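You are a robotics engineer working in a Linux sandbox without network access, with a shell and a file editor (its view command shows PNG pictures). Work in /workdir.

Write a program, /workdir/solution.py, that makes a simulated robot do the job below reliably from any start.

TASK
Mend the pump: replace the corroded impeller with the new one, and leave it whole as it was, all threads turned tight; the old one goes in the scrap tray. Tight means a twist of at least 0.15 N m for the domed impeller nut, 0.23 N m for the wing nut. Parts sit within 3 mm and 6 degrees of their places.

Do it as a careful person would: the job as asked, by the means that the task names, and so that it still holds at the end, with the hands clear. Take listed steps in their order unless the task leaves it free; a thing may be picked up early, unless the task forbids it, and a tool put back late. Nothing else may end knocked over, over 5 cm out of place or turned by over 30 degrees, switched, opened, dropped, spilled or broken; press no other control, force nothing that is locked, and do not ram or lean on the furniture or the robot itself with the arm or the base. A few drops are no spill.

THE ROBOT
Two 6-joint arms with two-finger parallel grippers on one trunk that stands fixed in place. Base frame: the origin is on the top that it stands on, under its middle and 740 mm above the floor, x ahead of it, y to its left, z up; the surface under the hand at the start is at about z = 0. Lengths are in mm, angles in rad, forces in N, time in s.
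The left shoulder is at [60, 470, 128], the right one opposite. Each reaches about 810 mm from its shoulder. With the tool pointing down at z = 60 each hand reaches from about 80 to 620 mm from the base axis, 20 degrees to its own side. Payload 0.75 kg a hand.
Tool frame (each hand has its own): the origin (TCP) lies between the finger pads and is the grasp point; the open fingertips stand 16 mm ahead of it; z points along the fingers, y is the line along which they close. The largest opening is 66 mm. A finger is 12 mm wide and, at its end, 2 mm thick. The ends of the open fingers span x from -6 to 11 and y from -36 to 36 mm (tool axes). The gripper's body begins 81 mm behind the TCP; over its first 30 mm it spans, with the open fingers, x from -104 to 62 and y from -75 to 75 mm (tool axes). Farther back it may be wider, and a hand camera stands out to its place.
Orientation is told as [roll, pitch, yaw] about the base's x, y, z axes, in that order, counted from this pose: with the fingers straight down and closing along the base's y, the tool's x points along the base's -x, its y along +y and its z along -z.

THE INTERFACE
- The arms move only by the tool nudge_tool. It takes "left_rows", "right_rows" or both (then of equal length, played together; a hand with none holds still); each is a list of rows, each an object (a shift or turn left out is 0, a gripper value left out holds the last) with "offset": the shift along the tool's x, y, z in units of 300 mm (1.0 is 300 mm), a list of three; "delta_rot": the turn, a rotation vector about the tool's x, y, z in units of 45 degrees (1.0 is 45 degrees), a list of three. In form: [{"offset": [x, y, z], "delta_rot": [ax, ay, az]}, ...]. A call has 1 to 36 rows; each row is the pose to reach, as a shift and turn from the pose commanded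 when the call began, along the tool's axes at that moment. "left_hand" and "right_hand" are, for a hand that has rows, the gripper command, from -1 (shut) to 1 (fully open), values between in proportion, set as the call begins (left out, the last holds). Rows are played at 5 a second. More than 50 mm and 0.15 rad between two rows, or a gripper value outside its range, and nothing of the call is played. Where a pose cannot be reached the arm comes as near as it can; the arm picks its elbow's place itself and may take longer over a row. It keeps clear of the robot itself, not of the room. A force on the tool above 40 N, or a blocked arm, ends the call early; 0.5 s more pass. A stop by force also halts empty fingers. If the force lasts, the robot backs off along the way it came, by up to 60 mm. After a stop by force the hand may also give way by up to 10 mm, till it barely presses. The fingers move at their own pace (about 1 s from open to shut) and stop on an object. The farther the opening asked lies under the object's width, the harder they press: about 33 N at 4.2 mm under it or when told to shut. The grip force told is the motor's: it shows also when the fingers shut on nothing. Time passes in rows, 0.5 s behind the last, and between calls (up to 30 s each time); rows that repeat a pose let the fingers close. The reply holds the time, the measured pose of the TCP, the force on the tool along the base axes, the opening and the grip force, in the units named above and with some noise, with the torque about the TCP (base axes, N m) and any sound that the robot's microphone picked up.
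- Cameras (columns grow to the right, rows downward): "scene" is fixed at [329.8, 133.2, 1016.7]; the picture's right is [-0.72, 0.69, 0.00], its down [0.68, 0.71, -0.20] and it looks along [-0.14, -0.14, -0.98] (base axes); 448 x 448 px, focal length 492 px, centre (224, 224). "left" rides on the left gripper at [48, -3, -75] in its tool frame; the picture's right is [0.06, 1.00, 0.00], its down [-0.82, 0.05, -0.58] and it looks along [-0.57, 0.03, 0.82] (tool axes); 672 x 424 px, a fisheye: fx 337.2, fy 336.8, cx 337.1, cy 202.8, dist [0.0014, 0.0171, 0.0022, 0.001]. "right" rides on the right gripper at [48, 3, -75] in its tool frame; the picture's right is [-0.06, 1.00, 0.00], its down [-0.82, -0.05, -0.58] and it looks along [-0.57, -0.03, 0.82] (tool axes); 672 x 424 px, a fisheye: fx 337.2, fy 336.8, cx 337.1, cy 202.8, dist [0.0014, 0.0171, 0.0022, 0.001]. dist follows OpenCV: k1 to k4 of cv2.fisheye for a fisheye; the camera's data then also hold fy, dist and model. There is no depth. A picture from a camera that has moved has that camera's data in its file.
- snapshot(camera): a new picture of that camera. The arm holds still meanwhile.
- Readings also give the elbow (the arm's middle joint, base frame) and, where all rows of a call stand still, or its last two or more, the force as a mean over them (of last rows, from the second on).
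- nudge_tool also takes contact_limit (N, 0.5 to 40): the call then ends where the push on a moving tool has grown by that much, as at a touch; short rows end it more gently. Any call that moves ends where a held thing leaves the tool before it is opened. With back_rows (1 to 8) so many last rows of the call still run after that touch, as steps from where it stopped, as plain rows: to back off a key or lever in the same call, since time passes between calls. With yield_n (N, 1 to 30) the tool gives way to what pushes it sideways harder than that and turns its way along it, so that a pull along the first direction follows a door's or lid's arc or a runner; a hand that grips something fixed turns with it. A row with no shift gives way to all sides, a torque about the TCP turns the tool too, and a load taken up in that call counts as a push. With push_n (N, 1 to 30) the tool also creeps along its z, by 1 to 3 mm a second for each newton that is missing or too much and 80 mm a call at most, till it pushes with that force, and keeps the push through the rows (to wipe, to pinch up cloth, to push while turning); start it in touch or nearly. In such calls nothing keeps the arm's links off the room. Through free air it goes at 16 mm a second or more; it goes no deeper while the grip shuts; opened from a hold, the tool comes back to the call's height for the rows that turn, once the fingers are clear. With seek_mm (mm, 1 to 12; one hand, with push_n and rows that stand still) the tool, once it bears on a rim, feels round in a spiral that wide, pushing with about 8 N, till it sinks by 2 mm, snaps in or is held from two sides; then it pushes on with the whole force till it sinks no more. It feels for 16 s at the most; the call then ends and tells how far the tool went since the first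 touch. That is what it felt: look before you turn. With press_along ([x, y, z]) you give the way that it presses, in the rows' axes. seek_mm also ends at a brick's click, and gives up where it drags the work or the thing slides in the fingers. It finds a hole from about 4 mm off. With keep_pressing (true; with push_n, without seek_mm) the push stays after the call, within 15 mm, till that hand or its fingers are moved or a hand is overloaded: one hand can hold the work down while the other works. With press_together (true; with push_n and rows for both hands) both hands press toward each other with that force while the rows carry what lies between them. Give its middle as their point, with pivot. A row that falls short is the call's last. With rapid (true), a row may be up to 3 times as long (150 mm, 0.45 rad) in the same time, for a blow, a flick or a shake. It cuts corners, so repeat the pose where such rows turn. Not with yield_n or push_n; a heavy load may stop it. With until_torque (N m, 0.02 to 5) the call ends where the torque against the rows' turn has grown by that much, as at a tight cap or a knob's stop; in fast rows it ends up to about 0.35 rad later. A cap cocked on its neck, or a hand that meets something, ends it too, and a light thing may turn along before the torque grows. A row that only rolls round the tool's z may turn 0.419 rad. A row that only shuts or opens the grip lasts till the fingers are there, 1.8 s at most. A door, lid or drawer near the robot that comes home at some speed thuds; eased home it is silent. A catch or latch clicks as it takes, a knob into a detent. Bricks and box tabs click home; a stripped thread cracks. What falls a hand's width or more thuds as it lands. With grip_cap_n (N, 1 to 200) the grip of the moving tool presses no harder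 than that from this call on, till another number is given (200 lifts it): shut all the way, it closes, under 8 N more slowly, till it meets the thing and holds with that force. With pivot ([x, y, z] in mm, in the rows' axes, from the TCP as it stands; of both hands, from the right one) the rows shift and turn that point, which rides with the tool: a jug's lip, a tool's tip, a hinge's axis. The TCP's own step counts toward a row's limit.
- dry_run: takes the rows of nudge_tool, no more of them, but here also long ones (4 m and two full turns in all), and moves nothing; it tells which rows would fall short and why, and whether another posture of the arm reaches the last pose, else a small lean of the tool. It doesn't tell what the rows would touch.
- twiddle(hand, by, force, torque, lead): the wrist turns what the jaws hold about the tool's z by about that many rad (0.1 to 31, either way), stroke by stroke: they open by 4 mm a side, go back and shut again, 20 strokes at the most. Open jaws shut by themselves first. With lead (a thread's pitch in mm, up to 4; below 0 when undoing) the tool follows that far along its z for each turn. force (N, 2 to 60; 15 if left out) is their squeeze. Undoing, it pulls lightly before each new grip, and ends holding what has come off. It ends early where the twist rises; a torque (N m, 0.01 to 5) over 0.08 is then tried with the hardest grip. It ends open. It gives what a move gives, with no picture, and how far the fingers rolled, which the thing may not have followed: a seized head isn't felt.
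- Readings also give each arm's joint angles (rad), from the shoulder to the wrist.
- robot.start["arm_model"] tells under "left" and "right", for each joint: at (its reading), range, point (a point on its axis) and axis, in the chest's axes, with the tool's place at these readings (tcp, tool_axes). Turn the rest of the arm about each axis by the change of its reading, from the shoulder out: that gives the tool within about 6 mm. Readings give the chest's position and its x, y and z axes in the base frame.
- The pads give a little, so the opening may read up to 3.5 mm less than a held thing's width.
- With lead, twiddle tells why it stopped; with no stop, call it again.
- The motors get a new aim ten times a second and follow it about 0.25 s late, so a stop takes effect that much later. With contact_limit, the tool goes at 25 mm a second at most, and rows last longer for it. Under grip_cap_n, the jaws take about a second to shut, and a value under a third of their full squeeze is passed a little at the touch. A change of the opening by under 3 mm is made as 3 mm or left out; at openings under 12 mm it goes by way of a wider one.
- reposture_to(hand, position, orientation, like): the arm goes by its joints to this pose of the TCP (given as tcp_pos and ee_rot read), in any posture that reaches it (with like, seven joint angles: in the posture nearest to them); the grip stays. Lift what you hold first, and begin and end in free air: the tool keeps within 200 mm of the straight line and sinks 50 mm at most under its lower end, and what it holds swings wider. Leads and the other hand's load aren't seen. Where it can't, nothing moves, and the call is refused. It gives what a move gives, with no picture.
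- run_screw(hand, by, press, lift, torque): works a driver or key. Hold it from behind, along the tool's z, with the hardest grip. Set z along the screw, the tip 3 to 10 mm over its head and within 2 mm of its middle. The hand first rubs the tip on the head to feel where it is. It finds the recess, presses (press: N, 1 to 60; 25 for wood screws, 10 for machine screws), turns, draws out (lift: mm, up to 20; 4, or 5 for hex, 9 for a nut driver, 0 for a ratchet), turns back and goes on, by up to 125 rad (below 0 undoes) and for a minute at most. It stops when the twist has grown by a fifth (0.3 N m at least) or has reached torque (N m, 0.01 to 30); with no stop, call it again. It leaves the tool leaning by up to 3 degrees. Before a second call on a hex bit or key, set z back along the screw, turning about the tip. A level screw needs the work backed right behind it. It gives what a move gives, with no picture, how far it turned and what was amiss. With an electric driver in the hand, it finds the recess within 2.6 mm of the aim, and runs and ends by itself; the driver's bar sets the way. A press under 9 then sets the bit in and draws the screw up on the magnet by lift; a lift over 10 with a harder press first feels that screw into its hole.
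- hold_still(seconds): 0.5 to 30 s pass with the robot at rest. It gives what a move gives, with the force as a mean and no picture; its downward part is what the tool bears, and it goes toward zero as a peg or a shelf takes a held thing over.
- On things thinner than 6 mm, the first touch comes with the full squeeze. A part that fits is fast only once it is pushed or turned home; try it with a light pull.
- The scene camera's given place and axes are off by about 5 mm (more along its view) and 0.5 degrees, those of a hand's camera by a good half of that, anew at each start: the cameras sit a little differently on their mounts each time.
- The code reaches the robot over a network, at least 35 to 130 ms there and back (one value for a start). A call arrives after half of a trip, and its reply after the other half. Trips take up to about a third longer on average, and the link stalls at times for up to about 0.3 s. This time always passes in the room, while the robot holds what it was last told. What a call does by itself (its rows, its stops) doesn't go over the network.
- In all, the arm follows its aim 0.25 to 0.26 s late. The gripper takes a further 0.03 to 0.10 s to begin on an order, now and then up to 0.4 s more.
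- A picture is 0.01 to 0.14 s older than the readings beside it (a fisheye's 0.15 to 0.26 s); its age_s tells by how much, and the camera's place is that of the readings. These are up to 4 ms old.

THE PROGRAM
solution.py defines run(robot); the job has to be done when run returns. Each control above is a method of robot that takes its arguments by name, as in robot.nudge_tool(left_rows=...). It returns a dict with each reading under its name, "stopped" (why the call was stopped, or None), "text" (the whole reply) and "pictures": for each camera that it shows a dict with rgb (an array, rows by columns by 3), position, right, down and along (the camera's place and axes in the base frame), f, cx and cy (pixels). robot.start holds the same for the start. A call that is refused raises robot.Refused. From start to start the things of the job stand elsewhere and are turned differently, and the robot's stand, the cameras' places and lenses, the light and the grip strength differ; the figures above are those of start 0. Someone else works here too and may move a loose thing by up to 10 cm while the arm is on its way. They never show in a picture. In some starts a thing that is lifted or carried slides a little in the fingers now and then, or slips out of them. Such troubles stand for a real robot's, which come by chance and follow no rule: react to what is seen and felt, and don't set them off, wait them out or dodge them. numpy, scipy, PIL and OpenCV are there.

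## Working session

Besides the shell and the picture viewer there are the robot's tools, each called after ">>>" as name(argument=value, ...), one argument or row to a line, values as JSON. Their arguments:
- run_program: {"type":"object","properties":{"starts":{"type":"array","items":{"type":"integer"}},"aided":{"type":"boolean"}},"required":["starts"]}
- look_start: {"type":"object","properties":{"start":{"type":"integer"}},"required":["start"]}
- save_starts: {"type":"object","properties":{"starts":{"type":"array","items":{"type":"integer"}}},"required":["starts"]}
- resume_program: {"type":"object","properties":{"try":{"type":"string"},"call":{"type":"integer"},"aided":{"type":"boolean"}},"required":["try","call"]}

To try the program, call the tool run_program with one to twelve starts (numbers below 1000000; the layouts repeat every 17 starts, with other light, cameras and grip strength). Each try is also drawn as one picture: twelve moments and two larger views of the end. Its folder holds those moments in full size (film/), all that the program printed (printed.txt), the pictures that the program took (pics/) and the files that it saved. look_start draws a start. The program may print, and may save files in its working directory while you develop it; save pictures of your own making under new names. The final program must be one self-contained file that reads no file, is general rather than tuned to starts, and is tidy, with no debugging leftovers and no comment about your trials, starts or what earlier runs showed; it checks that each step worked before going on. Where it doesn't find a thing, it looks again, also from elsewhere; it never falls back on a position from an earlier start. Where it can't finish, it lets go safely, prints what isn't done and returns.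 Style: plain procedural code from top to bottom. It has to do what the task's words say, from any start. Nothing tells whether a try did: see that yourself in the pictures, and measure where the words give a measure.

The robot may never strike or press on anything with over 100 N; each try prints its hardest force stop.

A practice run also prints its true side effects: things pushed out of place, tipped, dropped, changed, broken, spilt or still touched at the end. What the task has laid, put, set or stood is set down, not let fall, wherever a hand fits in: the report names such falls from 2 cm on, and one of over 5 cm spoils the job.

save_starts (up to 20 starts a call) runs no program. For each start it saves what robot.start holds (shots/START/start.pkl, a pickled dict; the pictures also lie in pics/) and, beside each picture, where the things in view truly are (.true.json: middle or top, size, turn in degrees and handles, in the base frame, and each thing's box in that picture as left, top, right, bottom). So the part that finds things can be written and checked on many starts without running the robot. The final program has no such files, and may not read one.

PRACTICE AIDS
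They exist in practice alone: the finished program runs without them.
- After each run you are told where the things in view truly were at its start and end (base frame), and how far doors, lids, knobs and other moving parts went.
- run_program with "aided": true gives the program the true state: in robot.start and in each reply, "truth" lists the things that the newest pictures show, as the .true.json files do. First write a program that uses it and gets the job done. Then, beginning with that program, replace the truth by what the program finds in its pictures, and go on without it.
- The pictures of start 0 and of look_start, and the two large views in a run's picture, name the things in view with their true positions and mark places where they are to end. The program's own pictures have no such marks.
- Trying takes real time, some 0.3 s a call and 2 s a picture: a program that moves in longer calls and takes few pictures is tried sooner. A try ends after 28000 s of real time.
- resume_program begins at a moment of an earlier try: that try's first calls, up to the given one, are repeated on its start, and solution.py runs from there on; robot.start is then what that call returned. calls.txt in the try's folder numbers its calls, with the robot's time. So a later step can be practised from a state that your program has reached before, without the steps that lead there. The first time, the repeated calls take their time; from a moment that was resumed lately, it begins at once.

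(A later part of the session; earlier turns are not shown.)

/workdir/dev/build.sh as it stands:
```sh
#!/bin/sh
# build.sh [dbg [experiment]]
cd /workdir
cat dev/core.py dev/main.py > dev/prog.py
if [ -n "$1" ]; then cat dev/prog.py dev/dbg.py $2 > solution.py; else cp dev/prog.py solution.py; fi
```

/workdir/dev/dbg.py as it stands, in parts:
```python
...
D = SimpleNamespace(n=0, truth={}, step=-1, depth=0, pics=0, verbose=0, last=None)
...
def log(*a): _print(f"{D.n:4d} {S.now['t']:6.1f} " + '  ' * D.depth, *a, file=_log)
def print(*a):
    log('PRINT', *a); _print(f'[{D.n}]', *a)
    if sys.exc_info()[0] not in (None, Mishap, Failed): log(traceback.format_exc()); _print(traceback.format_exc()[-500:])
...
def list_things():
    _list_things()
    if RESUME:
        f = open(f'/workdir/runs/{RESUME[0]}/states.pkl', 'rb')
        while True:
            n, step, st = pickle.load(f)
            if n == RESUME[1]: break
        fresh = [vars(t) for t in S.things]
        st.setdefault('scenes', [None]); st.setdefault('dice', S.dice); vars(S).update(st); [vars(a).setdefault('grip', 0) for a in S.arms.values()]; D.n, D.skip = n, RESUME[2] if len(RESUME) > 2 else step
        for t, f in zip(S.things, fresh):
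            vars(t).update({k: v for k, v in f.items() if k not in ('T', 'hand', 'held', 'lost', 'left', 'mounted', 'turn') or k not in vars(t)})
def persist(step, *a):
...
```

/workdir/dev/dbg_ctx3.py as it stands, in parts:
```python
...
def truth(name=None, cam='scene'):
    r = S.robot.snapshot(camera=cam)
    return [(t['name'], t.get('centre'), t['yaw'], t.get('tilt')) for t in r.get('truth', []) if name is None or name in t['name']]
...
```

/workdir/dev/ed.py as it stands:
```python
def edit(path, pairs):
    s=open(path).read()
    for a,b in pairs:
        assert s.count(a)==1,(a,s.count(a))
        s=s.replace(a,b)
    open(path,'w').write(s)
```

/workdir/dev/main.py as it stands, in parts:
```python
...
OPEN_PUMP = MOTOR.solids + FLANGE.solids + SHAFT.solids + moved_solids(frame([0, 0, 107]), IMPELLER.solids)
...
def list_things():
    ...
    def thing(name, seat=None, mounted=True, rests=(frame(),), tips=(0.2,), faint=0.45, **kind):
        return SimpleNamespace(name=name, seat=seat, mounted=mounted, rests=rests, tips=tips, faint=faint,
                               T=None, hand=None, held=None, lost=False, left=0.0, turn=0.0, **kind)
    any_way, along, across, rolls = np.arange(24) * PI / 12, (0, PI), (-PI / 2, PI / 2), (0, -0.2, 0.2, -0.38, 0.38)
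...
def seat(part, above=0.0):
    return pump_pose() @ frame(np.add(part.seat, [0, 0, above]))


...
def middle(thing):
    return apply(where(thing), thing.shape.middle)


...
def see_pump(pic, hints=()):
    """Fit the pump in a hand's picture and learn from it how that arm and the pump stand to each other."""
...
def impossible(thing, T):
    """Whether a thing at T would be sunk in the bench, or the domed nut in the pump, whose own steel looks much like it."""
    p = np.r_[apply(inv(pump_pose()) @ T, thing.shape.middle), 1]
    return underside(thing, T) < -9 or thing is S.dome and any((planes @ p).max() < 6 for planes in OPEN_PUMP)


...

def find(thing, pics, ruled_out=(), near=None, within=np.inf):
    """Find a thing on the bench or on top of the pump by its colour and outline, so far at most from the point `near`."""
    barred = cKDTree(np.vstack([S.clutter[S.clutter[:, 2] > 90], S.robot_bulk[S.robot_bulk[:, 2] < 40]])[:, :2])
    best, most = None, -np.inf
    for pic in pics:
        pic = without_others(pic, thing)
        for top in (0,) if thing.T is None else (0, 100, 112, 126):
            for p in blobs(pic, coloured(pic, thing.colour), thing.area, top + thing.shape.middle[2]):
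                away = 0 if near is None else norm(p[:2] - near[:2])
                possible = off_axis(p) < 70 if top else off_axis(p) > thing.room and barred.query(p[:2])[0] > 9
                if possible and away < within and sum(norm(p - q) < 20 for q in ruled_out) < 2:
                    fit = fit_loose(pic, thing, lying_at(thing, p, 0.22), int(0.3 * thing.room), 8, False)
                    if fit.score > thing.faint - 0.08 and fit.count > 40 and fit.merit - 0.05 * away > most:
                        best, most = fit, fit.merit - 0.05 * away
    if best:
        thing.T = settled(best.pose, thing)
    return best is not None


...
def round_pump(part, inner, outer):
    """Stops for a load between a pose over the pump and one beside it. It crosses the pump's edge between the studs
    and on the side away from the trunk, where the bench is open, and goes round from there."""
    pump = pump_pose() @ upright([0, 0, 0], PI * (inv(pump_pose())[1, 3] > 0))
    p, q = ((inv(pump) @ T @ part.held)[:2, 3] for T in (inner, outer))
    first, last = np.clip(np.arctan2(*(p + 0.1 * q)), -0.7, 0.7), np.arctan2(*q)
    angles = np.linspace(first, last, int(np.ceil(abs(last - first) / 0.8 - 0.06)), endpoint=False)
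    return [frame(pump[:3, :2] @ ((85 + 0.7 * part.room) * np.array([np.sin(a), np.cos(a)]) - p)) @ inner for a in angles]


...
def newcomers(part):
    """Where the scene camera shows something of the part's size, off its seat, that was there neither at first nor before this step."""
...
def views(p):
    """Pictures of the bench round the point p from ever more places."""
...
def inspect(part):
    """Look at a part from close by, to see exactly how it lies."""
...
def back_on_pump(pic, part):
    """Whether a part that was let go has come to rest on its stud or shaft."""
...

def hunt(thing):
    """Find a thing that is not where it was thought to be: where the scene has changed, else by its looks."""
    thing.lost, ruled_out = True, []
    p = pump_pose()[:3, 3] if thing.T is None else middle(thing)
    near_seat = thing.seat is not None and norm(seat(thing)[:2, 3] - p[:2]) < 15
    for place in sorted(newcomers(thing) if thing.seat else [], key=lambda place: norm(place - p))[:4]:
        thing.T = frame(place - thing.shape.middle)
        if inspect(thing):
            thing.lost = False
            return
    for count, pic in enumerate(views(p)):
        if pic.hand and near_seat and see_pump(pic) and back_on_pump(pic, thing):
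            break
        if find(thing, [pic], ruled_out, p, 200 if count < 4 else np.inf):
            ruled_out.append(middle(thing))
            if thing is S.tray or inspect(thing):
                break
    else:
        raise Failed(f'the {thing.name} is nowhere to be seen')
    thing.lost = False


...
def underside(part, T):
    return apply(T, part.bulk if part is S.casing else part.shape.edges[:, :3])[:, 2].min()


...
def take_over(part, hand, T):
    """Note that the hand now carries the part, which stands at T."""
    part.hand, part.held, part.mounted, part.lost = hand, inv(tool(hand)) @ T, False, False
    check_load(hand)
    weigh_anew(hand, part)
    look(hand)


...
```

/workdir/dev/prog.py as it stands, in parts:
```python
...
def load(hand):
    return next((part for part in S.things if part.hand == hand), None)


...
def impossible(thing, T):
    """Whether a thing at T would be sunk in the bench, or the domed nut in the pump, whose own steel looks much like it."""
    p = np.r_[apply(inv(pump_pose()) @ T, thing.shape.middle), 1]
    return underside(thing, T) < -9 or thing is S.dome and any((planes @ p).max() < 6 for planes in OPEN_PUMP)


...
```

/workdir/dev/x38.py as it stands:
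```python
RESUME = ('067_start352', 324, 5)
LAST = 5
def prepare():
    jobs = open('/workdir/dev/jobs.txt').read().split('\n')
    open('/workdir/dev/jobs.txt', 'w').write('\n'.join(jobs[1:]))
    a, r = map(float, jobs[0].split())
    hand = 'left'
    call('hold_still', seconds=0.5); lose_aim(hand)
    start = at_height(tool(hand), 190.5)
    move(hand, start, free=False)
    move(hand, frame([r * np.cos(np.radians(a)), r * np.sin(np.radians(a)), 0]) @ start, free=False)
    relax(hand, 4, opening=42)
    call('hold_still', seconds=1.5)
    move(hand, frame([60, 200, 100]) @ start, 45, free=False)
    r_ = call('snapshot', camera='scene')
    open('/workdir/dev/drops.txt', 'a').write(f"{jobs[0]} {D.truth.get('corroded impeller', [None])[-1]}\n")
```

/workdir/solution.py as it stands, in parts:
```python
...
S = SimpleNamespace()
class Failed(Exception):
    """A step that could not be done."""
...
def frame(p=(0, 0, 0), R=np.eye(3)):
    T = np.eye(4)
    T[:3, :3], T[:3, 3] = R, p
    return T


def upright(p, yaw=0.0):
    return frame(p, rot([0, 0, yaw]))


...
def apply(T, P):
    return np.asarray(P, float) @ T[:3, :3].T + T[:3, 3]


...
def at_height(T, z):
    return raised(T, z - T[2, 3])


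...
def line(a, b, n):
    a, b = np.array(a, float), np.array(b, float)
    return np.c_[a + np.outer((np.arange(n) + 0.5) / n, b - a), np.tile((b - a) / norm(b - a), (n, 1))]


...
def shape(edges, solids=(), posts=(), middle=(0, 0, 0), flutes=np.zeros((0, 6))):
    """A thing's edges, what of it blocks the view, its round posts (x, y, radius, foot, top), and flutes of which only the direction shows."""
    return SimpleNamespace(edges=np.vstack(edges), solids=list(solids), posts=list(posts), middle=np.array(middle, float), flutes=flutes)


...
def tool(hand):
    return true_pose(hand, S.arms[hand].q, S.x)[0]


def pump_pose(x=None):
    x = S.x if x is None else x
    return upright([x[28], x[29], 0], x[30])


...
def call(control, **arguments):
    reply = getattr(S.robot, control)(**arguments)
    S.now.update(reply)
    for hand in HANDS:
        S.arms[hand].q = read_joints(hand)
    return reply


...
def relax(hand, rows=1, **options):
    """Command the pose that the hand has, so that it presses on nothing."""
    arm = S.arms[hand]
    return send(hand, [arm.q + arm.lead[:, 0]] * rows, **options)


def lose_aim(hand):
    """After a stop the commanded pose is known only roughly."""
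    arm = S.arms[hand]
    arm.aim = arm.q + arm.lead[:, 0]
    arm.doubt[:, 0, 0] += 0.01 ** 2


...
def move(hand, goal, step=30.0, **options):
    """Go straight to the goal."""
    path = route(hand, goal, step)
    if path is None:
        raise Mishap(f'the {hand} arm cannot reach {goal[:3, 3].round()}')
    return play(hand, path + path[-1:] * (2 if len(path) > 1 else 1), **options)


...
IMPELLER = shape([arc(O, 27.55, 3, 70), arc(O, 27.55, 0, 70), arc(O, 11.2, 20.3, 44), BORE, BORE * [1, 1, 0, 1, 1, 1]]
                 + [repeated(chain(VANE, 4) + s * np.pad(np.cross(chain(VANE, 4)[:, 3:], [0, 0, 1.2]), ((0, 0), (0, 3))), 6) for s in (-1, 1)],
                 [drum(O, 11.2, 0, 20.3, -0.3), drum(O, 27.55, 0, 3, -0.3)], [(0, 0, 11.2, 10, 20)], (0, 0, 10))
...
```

>>> resume_program(
  try="067_start352",
  call=339,
  aided=true,
)

```text
start 352: the program ran to its end; ended at 642 s after 7 calls; force stops 0; side effects: pm impeller old was dropped, not set down; picture: runs/077_start352/film.png
truly, at the start (base frame, mm): new impeller middle [282.0, 258.0, 10.0], turned 14.0 degrees; blue pump casing middle [128.0, -20.0, 125.0], turned 90.0 degrees; domed impeller nut middle [140.0, -20.0, 136.0], turned 90.0 degrees; wing nut middle [140.0, -78.0, 138.0], turned 90.0 degrees; wing nut middle [140.0, 38.0, 138.0], turned 90.0 degrees; corroded impeller middle [140.0, -20.0, 117.0], turned 90.0 degrees; scrap top [115.0, 173.0, 4.0], turned 130.0 degrees; scrap tray middle [115.0, 173.0, 16.0], turned 130.0 degrees
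truly, at the end (base frame, mm): shaft seal middle [140.0, -20.0, 103.0], turned 96.0 degrees; new impeller middle [282.0, 261.0, 10.0], turned 14.0 degrees; blue pump casing middle [67.0, -213.0, 29.0], turned 119.0 degrees; domed impeller nut middle [188.0, -210.0, 10.0], turned 8.0 degrees; wing nut middle [177.0, -289.0, 11.0], turned -91.0 degrees; wing nut middle [258.0, -160.0, 11.0], turned -91.0 degrees; corroded impeller middle [281.0, 211.0, 12.0], turned -111.0 degrees; scrap top [115.0, 173.0, 4.0], turned 130.0 degrees; scrap tray middle [115.0, 173.0, 16.0], turned 130.0 degrees
end t 642.4 calls 331 cpu 1
```

>>> resume_program(
  try="067_start352",
  call=339,
  aided=true,
)

```text
start 352: the program ran to its end; ended at 643 s after 7 calls; force stops 0; side effects: pm impeller old was dropped, not set down; picture: runs/078_start352/film.png
truly, at the start (base frame, mm): new impeller middle [282.0, 258.0, 10.0], turned 14.0 degrees; blue pump casing middle [128.0, -20.0, 125.0], turned 90.0 degrees; domed impeller nut middle [140.0, -20.0, 136.0], turned 90.0 degrees; wing nut middle [140.0, -78.0, 138.0], turned 90.0 degrees; wing nut middle [140.0, 38.0, 138.0], turned 90.0 degrees; corroded impeller middle [140.0, -20.0, 117.0], turned 90.0 degrees; scrap top [115.0, 173.0, 4.0], turned 130.0 degrees; scrap tray middle [115.0, 173.0, 16.0], turned 130.0 degrees
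truly, at the end (base frame, mm): shaft seal middle [140.0, -20.0, 103.0], turned 96.0 degrees; new impeller middle [282.0, 258.0, 10.0], turned 14.0 degrees; blue pump casing middle [67.0, -213.0, 29.0], turned 119.0 degrees; domed impeller nut middle [188.0, -210.0, 10.0], turned 8.0 degrees; wing nut middle [177.0, -289.0, 11.0], turned -91.0 degrees; wing nut middle [258.0, -160.0, 11.0], turned -91.0 degrees; corroded impeller middle [281.0, 87.0, 10.0], turned 150.0 degrees; scrap top [115.0, 173.0, 4.0], turned 130.0 degrees; scrap tray middle [115.0, 173.0, 16.0], turned 130.0 degrees
end t 642.4 calls 331 cpu 1
```

>>> resume_program(
  try="067_start352",
  call=339,
  aided=true,
)

```text
start 352: the program ran to its end; ended at 643 s after 7 calls; force stops 0; side effects: pm impeller old was dropped, not set down; picture: runs/079_start352/film.png
truly, at the start (base frame, mm): new impeller middle [282.0, 258.0, 10.0], turned 14.0 degrees; blue pump casing middle [128.0, -20.0, 125.0], turned 90.0 degrees; domed impeller nut middle [140.0, -20.0, 136.0], turned 90.0 degrees; wing nut middle [140.0, -78.0, 138.0], turned 90.0 degrees; wing nut middle [140.0, 38.0, 138.0], turned 90.0 degrees; corroded impeller middle [140.0, -20.0, 117.0], turned 90.0 degrees; scrap top [115.0, 173.0, 4.0], turned 130.0 degrees; scrap tray middle [115.0, 173.0, 16.0], turned 130.0 degrees
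truly, at the end (base frame, mm): shaft seal middle [140.0, -20.0, 103.0], turned 96.0 degrees; new impeller middle [282.0, 258.0, 10.0], turned 14.0 degrees; blue pump casing middle [67.0, -213.0, 29.0], turned 119.0 degrees; domed impeller nut middle [188.0, -210.0, 10.0], turned 8.0 degrees; wing nut middle [177.0, -289.0, 11.0], turned -91.0 degrees; wing nut middle [258.0, -160.0, 11.0], turned -91.0 degrees; corroded impeller middle [269.0, 47.0, 10.0], turned -42.0 degrees; scrap top [115.0, 173.0, 4.0], turned 130.0 degrees; scrap tray middle [115.0, 173.0, 16.0], turned 130.0 degrees
end t 642.4 calls 331 cpu 1
```

>>> resume_program(
  try="067_start352",
  call=339,
  aided=true,
)

```text
start 352: the program ran to its end; ended at 643 s after 7 calls; force stops 0; side effects: pm impeller old on the floor; pm impeller old was dropped, not set down; picture: runs/080_start352/film.png
truly, at the start (base frame, mm): new impeller middle [282.0, 258.0, 10.0], turned 14.0 degrees; blue pump casing middle [128.0, -20.0, 125.0], turned 90.0 degrees; domed impeller nut middle [140.0, -20.0, 136.0], turned 90.0 degrees; wing nut middle [140.0, -78.0, 138.0], turned 90.0 degrees; wing nut middle [140.0, 38.0, 138.0], turned 90.0 degrees; corroded impeller middle [140.0, -20.0, 117.0], turned 90.0 degrees; scrap top [115.0, 173.0, 4.0], turned 130.0 degrees; scrap tray middle [115.0, 173.0, 16.0], turned 130.0 degrees
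truly, at the end (base frame, mm): shaft seal middle [140.0, -20.0, 103.0], turned 96.0 degrees; new impeller middle [282.0, 258.0, 10.0], turned 14.0 degrees; blue pump casing middle [67.0, -213.0, 29.0], turned 119.0 degrees; domed impeller nut middle [188.0, -210.0, 10.0], turned 8.0 degrees; wing nut middle [177.0, -289.0, 11.0], turned -91.0 degrees; wing nut middle [258.0, -160.0, 11.0], turned -91.0 degrees; corroded impeller middle [307.0, 39.0, -730.0], turned 135.0 degrees; scrap top [115.0, 173.0, 4.0], turned 130.0 degrees; scrap tray middle [115.0, 173.0, 16.0], turned 130.0 degrees
end t 642.8 calls 331 cpu 1
```

```bash
cd /workdir/dev; cat drops.txt
```

```text
90 20 (218.0, 19.0, 17.0, -67.0, 15)
90 32 (240.0, 111.0, 10.0, -42.0, 180)
90 44 (299.0, 219.0, 11.0, -39.0, 176)
90 56 (141.0, 38.0, 107.0, 104.0, 5)
90 68 (265.0, 66.0, 10.0, -84.0, 0)
90 80 (100.0, 217.0, 14.0, -38.0, 0)
40 20 (627.0, -192.0, -730.0, 14.0, 0)
40 32 (281.0, 211.0, 12.0, -111.0, 3)
40 44 (281.0, 87.0, 10.0, 150.0, 0)
40 56 (269.0, 47.0, 10.0, -42.0, 180)
40 68 (307.0, 39.0, -730.0, 135.0, 180)
```

```bash
cd /workdir/dev; python - <<'E'
open('/workdir/dev/jobs.txt','w').write('\n'.join(f'{a} {r}' for a in (103, 76) for r in (18, 30, 42, 54, 66)))
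E
```

```text
(no output)
```

>>> resume_program(
  try="067_start352",
  call=339,
  aided=true,
)

```text
start 352: the program ran to its end; ended at 642 s after 7 calls; force stops 0; side effects: pm impeller old is still touched; pm impeller old was dropped, not set down; picture: runs/081_start352/film.png
truly, at the start (base frame, mm): new impeller middle [282.0, 258.0, 10.0], turned 14.0 degrees; blue pump casing middle [128.0, -20.0, 125.0], turned 90.0 degrees; domed impeller nut middle [140.0, -20.0, 136.0], turned 90.0 degrees; wing nut middle [140.0, -78.0, 138.0], turned 90.0 degrees; wing nut middle [140.0, 38.0, 138.0], turned 90.0 degrees; corroded impeller middle [140.0, -20.0, 117.0], turned 90.0 degrees; scrap top [115.0, 173.0, 4.0], turned 130.0 degrees; scrap tray middle [115.0, 173.0, 16.0], turned 130.0 degrees
truly, at the end (base frame, mm): shaft seal middle [140.0, -20.0, 103.0], turned 96.0 degrees; new impeller middle [282.0, 258.0, 10.0], turned 14.0 degrees; blue pump casing middle [67.0, -213.0, 29.0], turned 119.0 degrees; domed impeller nut middle [188.0, -210.0, 10.0], turned 8.0 degrees; wing nut middle [177.0, -289.0, 11.0], turned -91.0 degrees; wing nut middle [258.0, -160.0, 11.0], turned -91.0 degrees; corroded impeller middle [51.0, 48.0, 14.0], turned 124.0 degrees; scrap top [116.0, 174.0, 4.0], turned 130.0 degrees; scrap tray middle [116.0, 174.0, 16.0], turned 130.0 degrees
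end t 642.2 calls 331 cpu 1
```

>>> resume_program(
  try="067_start352",
  call=339,
  aided=true,
)

```text
start 352: the program ran to its end; ended at 643 s after 7 calls; force stops 0; side effects: pm impeller old was dropped, not set down; picture: runs/082_start352/film.png
truly, at the start (base frame, mm): new impeller middle [282.0, 258.0, 10.0], turned 14.0 degrees; blue pump casing middle [128.0, -20.0, 125.0], turned 90.0 degrees; domed impeller nut middle [140.0, -20.0, 136.0], turned 90.0 degrees; wing nut middle [140.0, -78.0, 138.0], turned 90.0 degrees; wing nut middle [140.0, 38.0, 138.0], turned 90.0 degrees; corroded impeller middle [140.0, -20.0, 117.0], turned 90.0 degrees; scrap top [115.0, 173.0, 4.0], turned 130.0 degrees; scrap tray middle [115.0, 173.0, 16.0], turned 130.0 degrees
truly, at the end (base frame, mm): shaft seal middle [141.0, -20.0, 103.0], turned 96.0 degrees; new impeller middle [282.0, 258.0, 10.0], turned 14.0 degrees; blue pump casing middle [67.0, -213.0, 29.0], turned 119.0 degrees; domed impeller nut middle [188.0, -210.0, 10.0], turned 8.0 degrees; wing nut middle [177.0, -289.0, 11.0], turned -91.0 degrees; wing nut middle [258.0, -160.0, 11.0], turned -91.0 degrees; corroded impeller middle [32.0, 116.0, 10.0], turned 171.0 degrees; scrap top [115.0, 173.0, 4.0], turned 130.0 degrees; scrap tray middle [115.0, 173.0, 16.0], turned 130.0 degrees
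end t 642.6 calls 331 cpu 1
```

>>> resume_program(
  try="067_start352",
  call=339,
  aided=true,
)

```text
start 352: the program ran to its end; ended at 643 s after 7 calls; force stops 0; side effects: pm impeller old was dropped, not set down; picture: runs/083_start352/film.png
truly, at the start (base frame, mm): new impeller middle [282.0, 258.0, 10.0], turned 14.0 degrees; blue pump casing middle [128.0, -20.0, 125.0], turned 90.0 degrees; domed impeller nut middle [140.0, -20.0, 136.0], turned 90.0 degrees; wing nut middle [140.0, -78.0, 138.0], turned 90.0 degrees; wing nut middle [140.0, 38.0, 138.0], turned 90.0 degrees; corroded impeller middle [140.0, -20.0, 117.0], turned 90.0 degrees; scrap top [115.0, 173.0, 4.0], turned 130.0 degrees; scrap tray middle [115.0, 173.0, 16.0], turned 130.0 degrees
truly, at the end (base frame, mm): shaft seal middle [140.0, -20.0, 103.0], turned 96.0 degrees; new impeller middle [282.0, 258.0, 10.0], turned 14.0 degrees; blue pump casing middle [67.0, -213.0, 29.0], turned 119.0 degrees; domed impeller nut middle [188.0, -210.0, 10.0], turned 8.0 degrees; wing nut middle [177.0, -289.0, 11.0], turned -91.0 degrees; wing nut middle [258.0, -160.0, 11.0], turned -91.0 degrees; corroded impeller middle [63.0, -44.0, 10.0], turned 175.0 degrees; scrap top [115.0, 173.0, 4.0], turned 130.0 degrees; scrap tray middle [115.0, 173.0, 16.0], turned 130.0 degrees
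end t 642.4 calls 331 cpu 1
```

>>> resume_program(
  try="067_start352",
  call=339,
  aided=true,
)

```text
start 352: the program ran to its end; ended at 643 s after 7 calls; force stops 0; side effects: pm impeller old was dropped, not set down; picture: runs/084_start352/film.png
truly, at the start (base frame, mm): new impeller middle [282.0, 258.0, 10.0], turned 14.0 degrees; blue pump casing middle [128.0, -20.0, 125.0], turned 90.0 degrees; domed impeller nut middle [140.0, -20.0, 136.0], turned 90.0 degrees; wing nut middle [140.0, -78.0, 138.0], turned 90.0 degrees; wing nut middle [140.0, 38.0, 138.0], turned 90.0 degrees; corroded impeller middle [140.0, -20.0, 117.0], turned 90.0 degrees; scrap top [115.0, 173.0, 4.0], turned 130.0 degrees; scrap tray middle [115.0, 173.0, 16.0], turned 130.0 degrees
truly, at the end (base frame, mm): shaft seal middle [140.0, -20.0, 103.0], turned 96.0 degrees; new impeller middle [282.0, 258.0, 10.0], turned 14.0 degrees; blue pump casing middle [67.0, -213.0, 29.0], turned 119.0 degrees; domed impeller nut middle [188.0, -210.0, 10.0], turned 8.0 degrees; wing nut middle [177.0, -289.0, 11.0], turned -91.0 degrees; wing nut middle [258.0, -160.0, 11.0], turned -91.0 degrees; corroded impeller middle [76.0, -13.0, 23.0], turned 135.0 degrees; scrap top [115.0, 173.0, 4.0], turned 130.0 degrees; scrap tray middle [115.0, 173.0, 16.0], turned 130.0 degrees
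end t 642.4 calls 331 cpu 1
```

>>> resume_program(
  try="067_start352",
  call=339,
  aided=true,
)

```text
start 352: the program ran to its end; ended at 643 s after 7 calls; force stops 0; side effects: pm impeller old was dropped, not set down; picture: runs/085_start352/film.png
truly, at the start (base frame, mm): new impeller middle [282.0, 258.0, 10.0], turned 14.0 degrees; blue pump casing middle [128.0, -20.0, 125.0], turned 90.0 degrees; domed impeller nut middle [140.0, -20.0, 136.0], turned 90.0 degrees; wing nut middle [140.0, -78.0, 138.0], turned 90.0 degrees; wing nut middle [140.0, 38.0, 138.0], turned 90.0 degrees; corroded impeller middle [140.0, -20.0, 117.0], turned 90.0 degrees; scrap top [115.0, 173.0, 4.0], turned 130.0 degrees; scrap tray middle [115.0, 173.0, 16.0], turned 130.0 degrees
truly, at the end (base frame, mm): shaft seal middle [140.0, -20.0, 103.0], turned 96.0 degrees; new impeller middle [282.0, 258.0, 10.0], turned 14.0 degrees; blue pump casing middle [67.0, -213.0, 29.0], turned 119.0 degrees; domed impeller nut middle [188.0, -210.0, 10.0], turned 8.0 degrees; wing nut middle [177.0, -289.0, 11.0], turned -91.0 degrees; wing nut middle [258.0, -160.0, 11.0], turned -91.0 degrees; corroded impeller middle [85.0, 67.0, 17.0], turned 33.0 degrees; scrap top [115.0, 173.0, 4.0], turned 130.0 degrees; scrap tray middle [115.0, 173.0, 16.0], turned 130.0 degrees
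end t 642.6 calls 331 cpu 1
```

>>> resume_program(
  try="067_start352",
  call=339,
  aided=true,
)

```text
start 352: the program ran to its end; ended at 642 s after 7 calls; force stops 0; side effects: pm impeller old was dropped, not set down; picture: runs/086_start352/film.png
truly, at the start (base frame, mm): new impeller middle [282.0, 258.0, 10.0], turned 14.0 degrees; blue pump casing middle [128.0, -20.0, 125.0], turned 90.0 degrees; domed impeller nut middle [140.0, -20.0, 136.0], turned 90.0 degrees; wing nut middle [140.0, -78.0, 138.0], turned 90.0 degrees; wing nut middle [140.0, 38.0, 138.0], turned 90.0 degrees; corroded impeller middle [140.0, -20.0, 117.0], turned 90.0 degrees; scrap top [115.0, 173.0, 4.0], turned 130.0 degrees; scrap tray middle [115.0, 173.0, 16.0], turned 130.0 degrees
truly, at the end (base frame, mm): shaft seal middle [140.0, -22.0, 103.0], turned 95.0 degrees; new impeller middle [282.0, 258.0, 10.0], turned 14.0 degrees; blue pump casing middle [67.0, -213.0, 29.0], turned 119.0 degrees; domed impeller nut middle [188.0, -210.0, 10.0], turned 8.0 degrees; wing nut middle [177.0, -289.0, 11.0], turned -91.0 degrees; wing nut middle [258.0, -160.0, 11.0], turned -91.0 degrees; corroded impeller middle [243.0, 34.0, 10.0], turned 0.0 degrees; scrap top [115.0, 173.0, 4.0], turned 130.0 degrees; scrap tray middle [115.0, 173.0, 16.0], turned 130.0 degrees
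end t 642.2 calls 331 cpu 1
```

>>> resume_program(
  try="067_start352",
  call=339,
  aided=true,
)

```text
start 352: the program ran to its end; ended at 643 s after 7 calls; force stops 0; side effects: none; picture: runs/087_start352/film.png
truly, at the start (base frame, mm): new impeller middle [282.0, 258.0, 10.0], turned 14.0 degrees; blue pump casing middle [128.0, -20.0, 125.0], turned 90.0 degrees; domed impeller nut middle [140.0, -20.0, 136.0], turned 90.0 degrees; wing nut middle [140.0, -78.0, 138.0], turned 90.0 degrees; wing nut middle [140.0, 38.0, 138.0], turned 90.0 degrees; corroded impeller middle [140.0, -20.0, 117.0], turned 90.0 degrees; scrap top [115.0, 173.0, 4.0], turned 130.0 degrees; scrap tray middle [115.0, 173.0, 16.0], turned 130.0 degrees
truly, at the end (base frame, mm): shaft seal middle [140.0, -20.0, 103.0], turned 96.0 degrees; new impeller middle [282.0, 258.0, 10.0], turned 14.0 degrees; blue pump casing middle [67.0, -213.0, 29.0], turned 119.0 degrees; domed impeller nut middle [188.0, -210.0, 10.0], turned 8.0 degrees; wing nut middle [177.0, -289.0, 11.0], turned -91.0 degrees; wing nut middle [258.0, -160.0, 11.0], turned -91.0 degrees; corroded impeller middle [148.0, 2.0, 127.0], turned 109.0 degrees; scrap top [115.0, 173.0, 4.0], turned 130.0 degrees; scrap tray middle [115.0, 173.0, 16.0], turned 130.0 degrees
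end t 642.6 calls 331 cpu 1
```

>>> resume_program(
  try="067_start352",
  call=339,
  aided=true,
)

```text
start 352: the program ran to its end; ended at 643 s after 7 calls; force stops 0; side effects: pm impeller old was dropped, not set down; picture: runs/088_start352/film.png
truly, at the start (base frame, mm): new impeller middle [282.0, 258.0, 10.0], turned 14.0 degrees; blue pump casing middle [128.0, -20.0, 125.0], turned 90.0 degrees; domed impeller nut middle [140.0, -20.0, 136.0], turned 90.0 degrees; wing nut middle [140.0, -78.0, 138.0], turned 90.0 degrees; wing nut middle [140.0, 38.0, 138.0], turned 90.0 degrees; corroded impeller middle [140.0, -20.0, 117.0], turned 90.0 degrees; scrap top [115.0, 173.0, 4.0], turned 130.0 degrees; scrap tray middle [115.0, 173.0, 16.0], turned 130.0 degrees
truly, at the end (base frame, mm): shaft seal middle [140.0, -20.0, 103.0], turned 96.0 degrees; new impeller middle [282.0, 258.0, 10.0], turned 14.0 degrees; blue pump casing middle [67.0, -213.0, 29.0], turned 119.0 degrees; domed impeller nut middle [188.0, -210.0, 10.0], turned 8.0 degrees; wing nut middle [177.0, -289.0, 11.0], turned -91.0 degrees; wing nut middle [258.0, -160.0, 11.0], turned -91.0 degrees; corroded impeller middle [248.0, 36.0, 10.0], turned 28.0 degrees; scrap top [115.0, 173.0, 4.0], turned 130.0 degrees; scrap tray middle [115.0, 173.0, 16.0], turned 130.0 degrees
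end t 642.4 calls 331 cpu 1
```

>>> resume_program(
  try="067_start352",
  call=339,
  aided=true,
)

```text
start 352: the program ran to its end; ended at 642 s after 7 calls; force stops 0; side effects: pm impeller old on the floor; pm impeller old was dropped, not set down; picture: runs/089_start352/film.png
truly, at the start (base frame, mm): new impeller middle [282.0, 258.0, 10.0], turned 14.0 degrees; blue pump casing middle [128.0, -20.0, 125.0], turned 90.0 degrees; domed impeller nut middle [140.0, -20.0, 136.0], turned 90.0 degrees; wing nut middle [140.0, -78.0, 138.0], turned 90.0 degrees; wing nut middle [140.0, 38.0, 138.0], turned 90.0 degrees; corroded impeller middle [140.0, -20.0, 117.0], turned 90.0 degrees; scrap top [115.0, 173.0, 4.0], turned 130.0 degrees; scrap tray middle [115.0, 173.0, 16.0], turned 130.0 degrees
truly, at the end (base frame, mm): shaft seal middle [140.0, -20.0, 103.0], turned 96.0 degrees; new impeller middle [282.0, 258.0, 10.0], turned 14.0 degrees; blue pump casing middle [67.0, -213.0, 29.0], turned 119.0 degrees; domed impeller nut middle [188.0, -210.0, 10.0], turned 8.0 degrees; wing nut middle [177.0, -289.0, 11.0], turned -91.0 degrees; wing nut middle [258.0, -160.0, 11.0], turned -91.0 degrees; corroded impeller middle [747.0, 944.0, -730.0], turned -114.0 degrees; scrap top [115.0, 173.0, 4.0], turned 130.0 degrees; scrap tray middle [115.0, 173.0, 16.0], turned 130.0 degrees
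end t 642.4 calls 331 cpu 1
```

>>> resume_program(
  try="067_start352",
  call=339,
  aided=true,
)

```text
start 352: the program ran to its end; ended at 643 s after 7 calls; force stops 0; side effects: pm impeller old was dropped, not set down; picture: runs/090_start352/film.png
truly, at the start (base frame, mm): new impeller middle [282.0, 258.0, 10.0], turned 14.0 degrees; blue pump casing middle [128.0, -20.0, 125.0], turned 90.0 degrees; domed impeller nut middle [140.0, -20.0, 136.0], turned 90.0 degrees; wing nut middle [140.0, -78.0, 138.0], turned 90.0 degrees; wing nut middle [140.0, 38.0, 138.0], turned 90.0 degrees; corroded impeller middle [140.0, -20.0, 117.0], turned 90.0 degrees; scrap top [115.0, 173.0, 4.0], turned 130.0 degrees; scrap tray middle [115.0, 173.0, 16.0], turned 130.0 degrees
truly, at the end (base frame, mm): shaft seal middle [140.0, -20.0, 103.0], turned 96.0 degrees; new impeller middle [282.0, 258.0, 10.0], turned 14.0 degrees; blue pump casing middle [67.0, -213.0, 29.0], turned 119.0 degrees; domed impeller nut middle [188.0, -210.0, 10.0], turned 8.0 degrees; wing nut middle [177.0, -289.0, 11.0], turned -91.0 degrees; wing nut middle [258.0, -160.0, 11.0], turned -91.0 degrees; corroded impeller middle [318.0, 101.0, 10.0], turned 92.0 degrees; scrap top [115.0, 173.0, 4.0], turned 130.0 degrees; scrap tray middle [115.0, 173.0, 16.0], turned 130.0 degrees
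end t 642.6 calls 331 cpu 1
```

```bash
cd /workdir/dev; cat drops.txt
```

```text
90 20 (218.0, 19.0, 17.0, -67.0, 15)
90 32 (240.0, 111.0, 10.0, -42.0, 180)
90 44 (299.0, 219.0, 11.0, -39.0, 176)
90 56 (141.0, 38.0, 107.0, 104.0, 5)
90 68 (265.0, 66.0, 10.0, -84.0, 0)
90 80 (100.0, 217.0, 14.0, -38.0, 0)
40 20 (627.0, -192.0, -730.0, 14.0, 0)
40 32 (281.0, 211.0, 12.0, -111.0, 3)
40 44 (281.0, 87.0, 10.0, 150.0, 0)
40 56 (269.0, 47.0, 10.0, -42.0, 180)
40 68 (307.0, 39.0, -730.0, 135.0, 180)
103 18 (51.0, 48.0, 14.0, 124.0, 150)
103 30 (32.0, 116.0, 10.0, 171.0, 180)
103 42 (63.0, -44.0, 10.0, 175.0, 180)
103 54 (76.0, -13.0, 23.0, 135.0, 114)
103 66 (85.0, 67.0, 17.0, 33.0, 15)
76 18 (243.0, 34.0, 10.0, 0.0, 0)
76 30 (148.0, 2.0, 127.0, 109.0, 53)
76 42 (248.0, 36.0, 10.0, 28.0, 0)
76 54 (747.0, 944.0, -730.0, -114.0, 180)
76 66 (318.0, 101.0, 10.0, 92.0, 0)
```

```bash
cd /workdir/dev; cat > s39.py <<'E'
import re, glob, os, pickle, numpy as np
for f in sorted(glob.glob('../runs/0[3-6]*/log.txt')):
    d = os.path.dirname(f)
    if not os.path.exists(d + '/replies.pkl'): continue
    L = open(f).read().split('\n')
    s5 = [l for l in L if '==== step 5' in l]
    if not s5 or not any('==== step 0' in l for l in L): continue
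    n0 = int(s5[0].split()[0])
    shut = [l for l in L if 'shut_on' in l and int(l.split()[0]) > n0]
    if not shut: continue
    n = int(shut[0].split()[0]); hand = 'left' if 'shut_on left' in shut[0] else 'right'
    R = {}
    g = open(d + '/replies.pkl', 'rb')
    while True:
        try: k, name, a, r = pickle.load(g)
        except EOFError: break
        if n <= k <= n + 5: R[k] = r
    z = lambda r: next((t['centre'][2] for t in r.get('truth', []) if t['name'] == 'corroded impeller'), np.nan)
    out = [f"{z(R[k]) - z(R[n]) - (R[k][hand + '_tcp_pos'][2] - R[n][hand + '_tcp_pos'][2]):6.1f}" for k in (n + 2, n + 3) if k in R and hand + '_tcp_pos' in R[k]]
    slip = [int(l.split()[0]) - n for l in L if 'impeller' in l and 'slipped out' in l and 0 <= int(l.split()[0]) - n < 8]
    if slip or abs(float(out[0])) > 1.6 or len(out) > 1 and abs(float(out[1])) > 2.5: print(d[8:], n, hand, *out, slip)
    else: print('.', end='')
E
python s39.py
```

```text
032_start1 271 right   -0.5   -5.8 [5]
..033_start16 273 left    0.0 -158.5 [3]
.034_start16 298 left    0.1   -6.3 [5]
....034_start3 264 right    0.1   -5.7 []
...038_start30 293 right    0.0   -9.2 []
.038_start34 307 left    0.2    4.7 []
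038_start35 261 right   -0.5   -2.8 []
.038_start37 266 right   -0.6   -6.7 []
..........046_start200 265 right   -0.3 -161.0 [3]
....046_start207 301 right   -0.2   -9.9 []
046_start213 294 left  -23.9  -24.5 [2]
046_start221 273 left   -0.2    4.3 []
.046_start238 273 left    0.0    4.8 []
046_start254 263 left    0.2  -74.3 [3]
..048_start302 279 right   -0.3   -6.5 []
..048_start305 267 left    0.4    3.4 []
048_start306 277 right  -29.3  -29.6 [2]
..048_start309 264 right   -0.3   -5.7 []
.048_start311 320 right    0.7    3.2 []
049_start312 257 right    0.2   -2.9 []
......049_start319 287 right   -0.3 -115.8 [3]
...049_start323 264 left    0.6    4.9 []
..057_start326 264 right    0.1   -6.1 []
..057_start329 271 right    0.3   -3.1 []
057_start330 279 right  -28.8  -28.9 [2]
057_start331 288 right  -10.1  -10.8 []
..057_start334 291 left   -0.1 -161.3 [3]
.....061_start340 269 left   -0.4    4.0 []
061_start341 281 right    0.4   -2.9 []
.061_start343 297 right    0.0   -8.4 []
..061_start346 268 right   -0.1   -3.2 []
....067_start351 310 left    0.2 -342.5 [3]
.067_start353 292 right   -0.1   -3.0 []
...067_start357 287 left    0.3    4.4 []
067_start358 327 right    0.5   -2.9 []
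.
```

```bash
cd /workdir/dev; python - <<'E'
from ed import edit
edit('main.py', [
("T=None, hand=None, held=None, lost=False, left=0.0, turn=0.0, **kind)", "T=None, hand=None, held=None, lost=False, tried=[], left=0.0, turn=0.0, **kind)"),
('''    """Whether a thing at T would be sunk in the bench, or the domed nut in the pump, whose own steel looks much like it."""
    p = np.r_[apply(inv(pump_pose()) @ T, thing.shape.middle), 1]
    return underside(thing, T) < -9 or thing is S.dome and any((planes @ p).max() < 6 for planes in OPEN_PUMP)
''', '''    """Whether a thing at T would be sunk in the bench or in the pump, whose own steel and seal look much like the parts."""
    p = np.r_[apply(inv(pump_pose()) @ T, thing.shape.middle), 1]
    x, y, z = apply(inv(T) @ pump_pose(), line((0, 0, 100), (0, 0, 135), 20)[:, :3]).T
    pierced = thing.shape is IMPELLER and ((abs(z - 1.5) < 1) & (abs(np.hypot(x, y) - 15) < 9)).any()
    return underside(thing, T) < -9 or pierced or thing is S.dome and any((planes @ p).max() < 6 for planes in OPEN_PUMP)
'''),
('''def find(thing, pics, ruled_out=(), near=None, within=np.inf):''', '''def ruled_out(thing, p):
    """Whether the thing has twice been sought at the point p in vain."""
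    return sum(norm(p[:2] - q[:2]) < 20 for q in thing.tried) > 1


def find(thing, pics, near=None, within=np.inf):'''),
("if possible and away < within and sum(norm(p - q) < 20 for q in ruled_out) < 2:", "if possible and away < within and not ruled_out(thing, p):"),
('''def hunt(thing):
    """Find a thing that is not where it was thought to be: where the scene has changed, else by its looks."""
    thing.lost, ruled_out = True, []
    p = pump_pose()[:3, 3] if thing.T is None else middle(thing)
    near_seat = thing.seat is not None and norm(seat(thing)[:2, 3] - p[:2]) < 15
    for place in sorted(newcomers(thing) if thing.seat else [], key=lambda place: norm(place - p))[:4]:
        thing.T = frame(place - thing.shape.middle)
        if inspect(thing):
            thing.lost = False
            return
    for count, pic in enumerate(views(p)):
        if pic.hand and near_seat and see_pump(pic) and back_on_pump(pic, thing):
            break
        if find(thing, [pic], ruled_out, p, 200 if count < 4 else np.inf):
            ruled_out.append(middle(thing))
            if thing is S.tray or inspect(thing):
                break
    else:
        raise Failed(f'the {thing.name} is nowhere to be seen')
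    thing.lost = False
''', '''def track_down(thing, p):
    """Look for a thing from the point p on: where the scene has changed, else by its looks."""
    near_seat = thing.seat is not None and norm(seat(thing)[:2, 3] - p[:2]) < 15
    for place in sorted(newcomers(thing) if thing.seat else [], key=lambda place: norm(place - p))[:4]:
        if not ruled_out(thing, place):
            thing.T = frame(place - thing.shape.middle)
            thing.tried.append(place)
            if inspect(thing):
                return True
    for count, pic in enumerate(views(p)):
        if pic.hand and near_seat and see_pump(pic) and back_on_pump(pic, thing):
            return True
        if find(thing, [pic], p, 200 if count < 4 else np.inf):
            thing.tried.append(middle(thing))
            if thing is S.tray or inspect(thing):
                return True
    thing.tried = []
    return False


def hunt(thing):
    """Find a thing that is not where it was thought to be."""
    thing.lost = True
    p = pump_pose()[:3, 3] if thing.T is None else middle(thing)
    if not track_down(thing, p) and not track_down(thing, p):
        raise Failed(f'the {thing.name} is nowhere to be seen')
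    thing.lost = False
'''),
("part.hand, part.held, part.mounted, part.lost = hand, inv(tool(hand)) @ T, False, False", "part.hand, part.held, part.mounted, part.lost, part.tried = hand, inv(tool(hand)) @ T, False, False, []"),
('''    """Stops for a load between a pose over the pump and one beside it. It crosses the pump's edge between the studs
    and on the side away from the trunk, where the bench is open, and goes round from there."""''',
'''    """Stops for a load between a pose over the pump and one beside it, going round on the side away from the trunk.
    A part that could roll crosses the pump's edge along the bench, the casing between the studs."""'''),
("first, last = np.clip(np.arctan2(*(p + 0.1 * q)), -0.7, 0.7), np.arctan2(*q)", "first, last = np.copysign(0.7 if part is S.casing else 1.5, p[0] + 0.1 * q[0]), np.arctan2(*q)"),
])
edit('dbg.py', [("'left', 'mounted', 'turn') or", "'left', 'mounted', 'turn', 'tried') or")])
E
cat > x39.py <<'E'
RESUME = ('067_start352', 324, 5)
LAST = 6
def prepare():
    jobs = open('/workdir/dev/jobs.txt').read().split('\n')
    open('/workdir/dev/jobs.txt', 'w').write('\n'.join(jobs[1:]))
    a, r = map(float, jobs[0].split())
    hand = 'left'
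    call('hold_still', seconds=0.5); lose_aim(hand)
    start = at_height(tool(hand), 190.5)
    move(hand, start, free=False)
    move(hand, frame([r * np.cos(np.radians(a)), r * np.sin(np.radians(a)), 0]) @ start, free=False)
    relax(hand, 4, opening=42)
    S.old.T, S.old.mounted, S.old.lost = upright(tool(hand)[:3, 3] - [0, 0, 30]), False, True
    call('hold_still', seconds=1.5)
    print(jobs[0], D.truth['corroded impeller'][-1])
E
printf '76 30\n90 56\n86 30\n86 20\n' > jobs.txt; ./build.sh dbg dev/x39.py; python -c "import ast;ast.parse(open('../solution.py').read())"
```

```text
(no output)
```

>>> resume_program(
  try="067_start352",
  call=339,
  aided=true,
)

```text
start 352: the program ran to its end; ended at 772 s after 64 calls; force stops 0; side effects: none; picture: runs/091_start352/film.png
truly, at the start (base frame, mm): new impeller middle [282.0, 258.0, 10.0], turned 14.0 degrees; blue pump casing middle [128.0, -20.0, 125.0], turned 90.0 degrees; domed impeller nut middle [140.0, -20.0, 136.0], turned 90.0 degrees; wing nut middle [140.0, -78.0, 138.0], turned 90.0 degrees; wing nut middle [140.0, 38.0, 138.0], turned 90.0 degrees; corroded impeller middle [140.0, -20.0, 117.0], turned 90.0 degrees; scrap top [115.0, 173.0, 4.0], turned 130.0 degrees; scrap tray middle [115.0, 173.0, 16.0], turned 130.0 degrees
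truly, at the end (base frame, mm): shaft seal middle [140.0, -20.0, 103.0], turned 96.0 degrees; new impeller middle [282.0, 258.0, 10.0], turned 14.0 degrees; blue pump casing middle [67.0, -213.0, 29.0], turned 119.0 degrees; domed impeller nut middle [188.0, -210.0, 10.0], turned 8.0 degrees; wing nut middle [177.0, -289.0, 11.0], turned -91.0 degrees; wing nut middle [258.0, -160.0, 11.0], turned -91.0 degrees; corroded impeller middle [149.0, 14.0, 118.0], turned 83.0 degrees; scrap top [115.0, 173.0, 4.0], turned 130.0 degrees; scrap tray middle [115.0, 173.0, 16.0], turned 130.0 degrees; pump leaflet middle [-182.0, 54.0, 133.0], turned 97.0 degrees; twenty tooth gear middle [-100.0, -300.0, 10.0], turned 98.0 degrees
[329] 76 30 (147.0, 2.0, 127.0, 109.0, 54)
[336] Mishap: the left hand does not get where it is sent.
[358] Mishap: the fingers closed to 41.4 mm instead of 55.
[364] Mishap: the left hand does not get where it is sent.
[368] Mishap: the left hand does not get where it is sent.
[369] Mishap: the left hand does not get where it is sent.
[373] Mishap: the left hand does not get where it is sent.
[374] Mishap: the left hand does not get where it is sent.
[378] Mishap: the left hand does not get where it is sent.
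[379] Mishap: the left hand does not get where it is sent.
[383] Mishap: the left hand does not get where it is sent.
[384] Mishap: the left hand does not get where it is sent.
[388] Mishap: the left hand does not get where it is sent.
[388] Stopped: it went wrong too often. Not done: put the corroded impeller in the scrap tray; fit the new impeller; screw the domed nut on; put the casing back; screw a wing nut on; screw a wing nut on.
end t 772.2 calls 388 cpu 21
```

>>> resume_program(
  try="067_start352",
  call=339,
  aided=true,
)

```text
start 352: the program ran to its end; ended at 757 s after 55 calls; force stops 0; side effects: none; picture: runs/092_start352/film.png
truly, at the start (base frame, mm): new impeller middle [282.0, 258.0, 10.0], turned 14.0 degrees; blue pump casing middle [128.0, -20.0, 125.0], turned 90.0 degrees; domed impeller nut middle [140.0, -20.0, 136.0], turned 90.0 degrees; wing nut middle [140.0, -78.0, 138.0], turned 90.0 degrees; wing nut middle [140.0, 38.0, 138.0], turned 90.0 degrees; corroded impeller middle [140.0, -20.0, 117.0], turned 90.0 degrees; scrap top [115.0, 173.0, 4.0], turned 130.0 degrees; scrap tray middle [115.0, 173.0, 16.0], turned 130.0 degrees
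truly, at the end (base frame, mm): shaft seal middle [140.0, -20.0, 103.0], turned 96.0 degrees; new impeller middle [282.0, 258.0, 10.0], turned 14.0 degrees; blue pump casing middle [67.0, -213.0, 29.0], turned 119.0 degrees; domed impeller nut middle [188.0, -210.0, 10.0], turned 8.0 degrees; wing nut middle [177.0, -289.0, 11.0], turned -91.0 degrees; wing nut middle [258.0, -160.0, 11.0], turned -91.0 degrees; corroded impeller middle [113.0, 166.0, 14.0], turned 105.0 degrees; scrap top [115.0, 173.0, 4.0], turned 130.0 degrees; scrap tray middle [115.0, 173.0, 16.0], turned 130.0 degrees
[329] 90 56 (277.0, 59.0, 10.0, 156.0, 180)
[336] Mishap: the left hand does not get where it is sent.
[338] Mishap: the corroded impeller is not where it was.
[346] Mishap: the corroded impeller is not where it was.
end t 756.8 calls 379 cpu 29
```

>>> resume_program(
  try="067_start352",
  call=339,
  aided=true,
)

```text
start 352: the program ran to its end; ended at 743 s after 47 calls; force stops 0; side effects: none; picture: runs/093_start352/film.png
truly, at the start (base frame, mm): new impeller middle [282.0, 258.0, 10.0], turned 14.0 degrees; blue pump casing middle [128.0, -20.0, 125.0], turned 90.0 degrees; domed impeller nut middle [140.0, -20.0, 136.0], turned 90.0 degrees; wing nut middle [140.0, -78.0, 138.0], turned 90.0 degrees; wing nut middle [140.0, 38.0, 138.0], turned 90.0 degrees; corroded impeller middle [140.0, -20.0, 117.0], turned 90.0 degrees; scrap top [115.0, 173.0, 4.0], turned 130.0 degrees; scrap tray middle [115.0, 173.0, 16.0], turned 130.0 degrees
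truly, at the end (base frame, mm): shaft seal middle [140.0, -20.0, 103.0], turned 96.0 degrees; new impeller middle [282.0, 258.0, 10.0], turned 14.0 degrees; blue pump casing middle [67.0, -213.0, 29.0], turned 119.0 degrees; domed impeller nut middle [188.0, -210.0, 10.0], turned 8.0 degrees; wing nut middle [177.0, -289.0, 11.0], turned -91.0 degrees; wing nut middle [258.0, -160.0, 11.0], turned -91.0 degrees; corroded impeller middle [112.0, 164.0, 14.0], turned 82.0 degrees; scrap top [115.0, 173.0, 4.0], turned 130.0 degrees; scrap tray middle [115.0, 173.0, 16.0], turned 130.0 degrees
[329] 86 30 (258.0, 62.0, 10.0, 97.0, 180)
[336] Mishap: the left hand does not get where it is sent.
[338] Mishap: the corroded impeller is not where it was.
end t 743.0 calls 371 cpu 27
```

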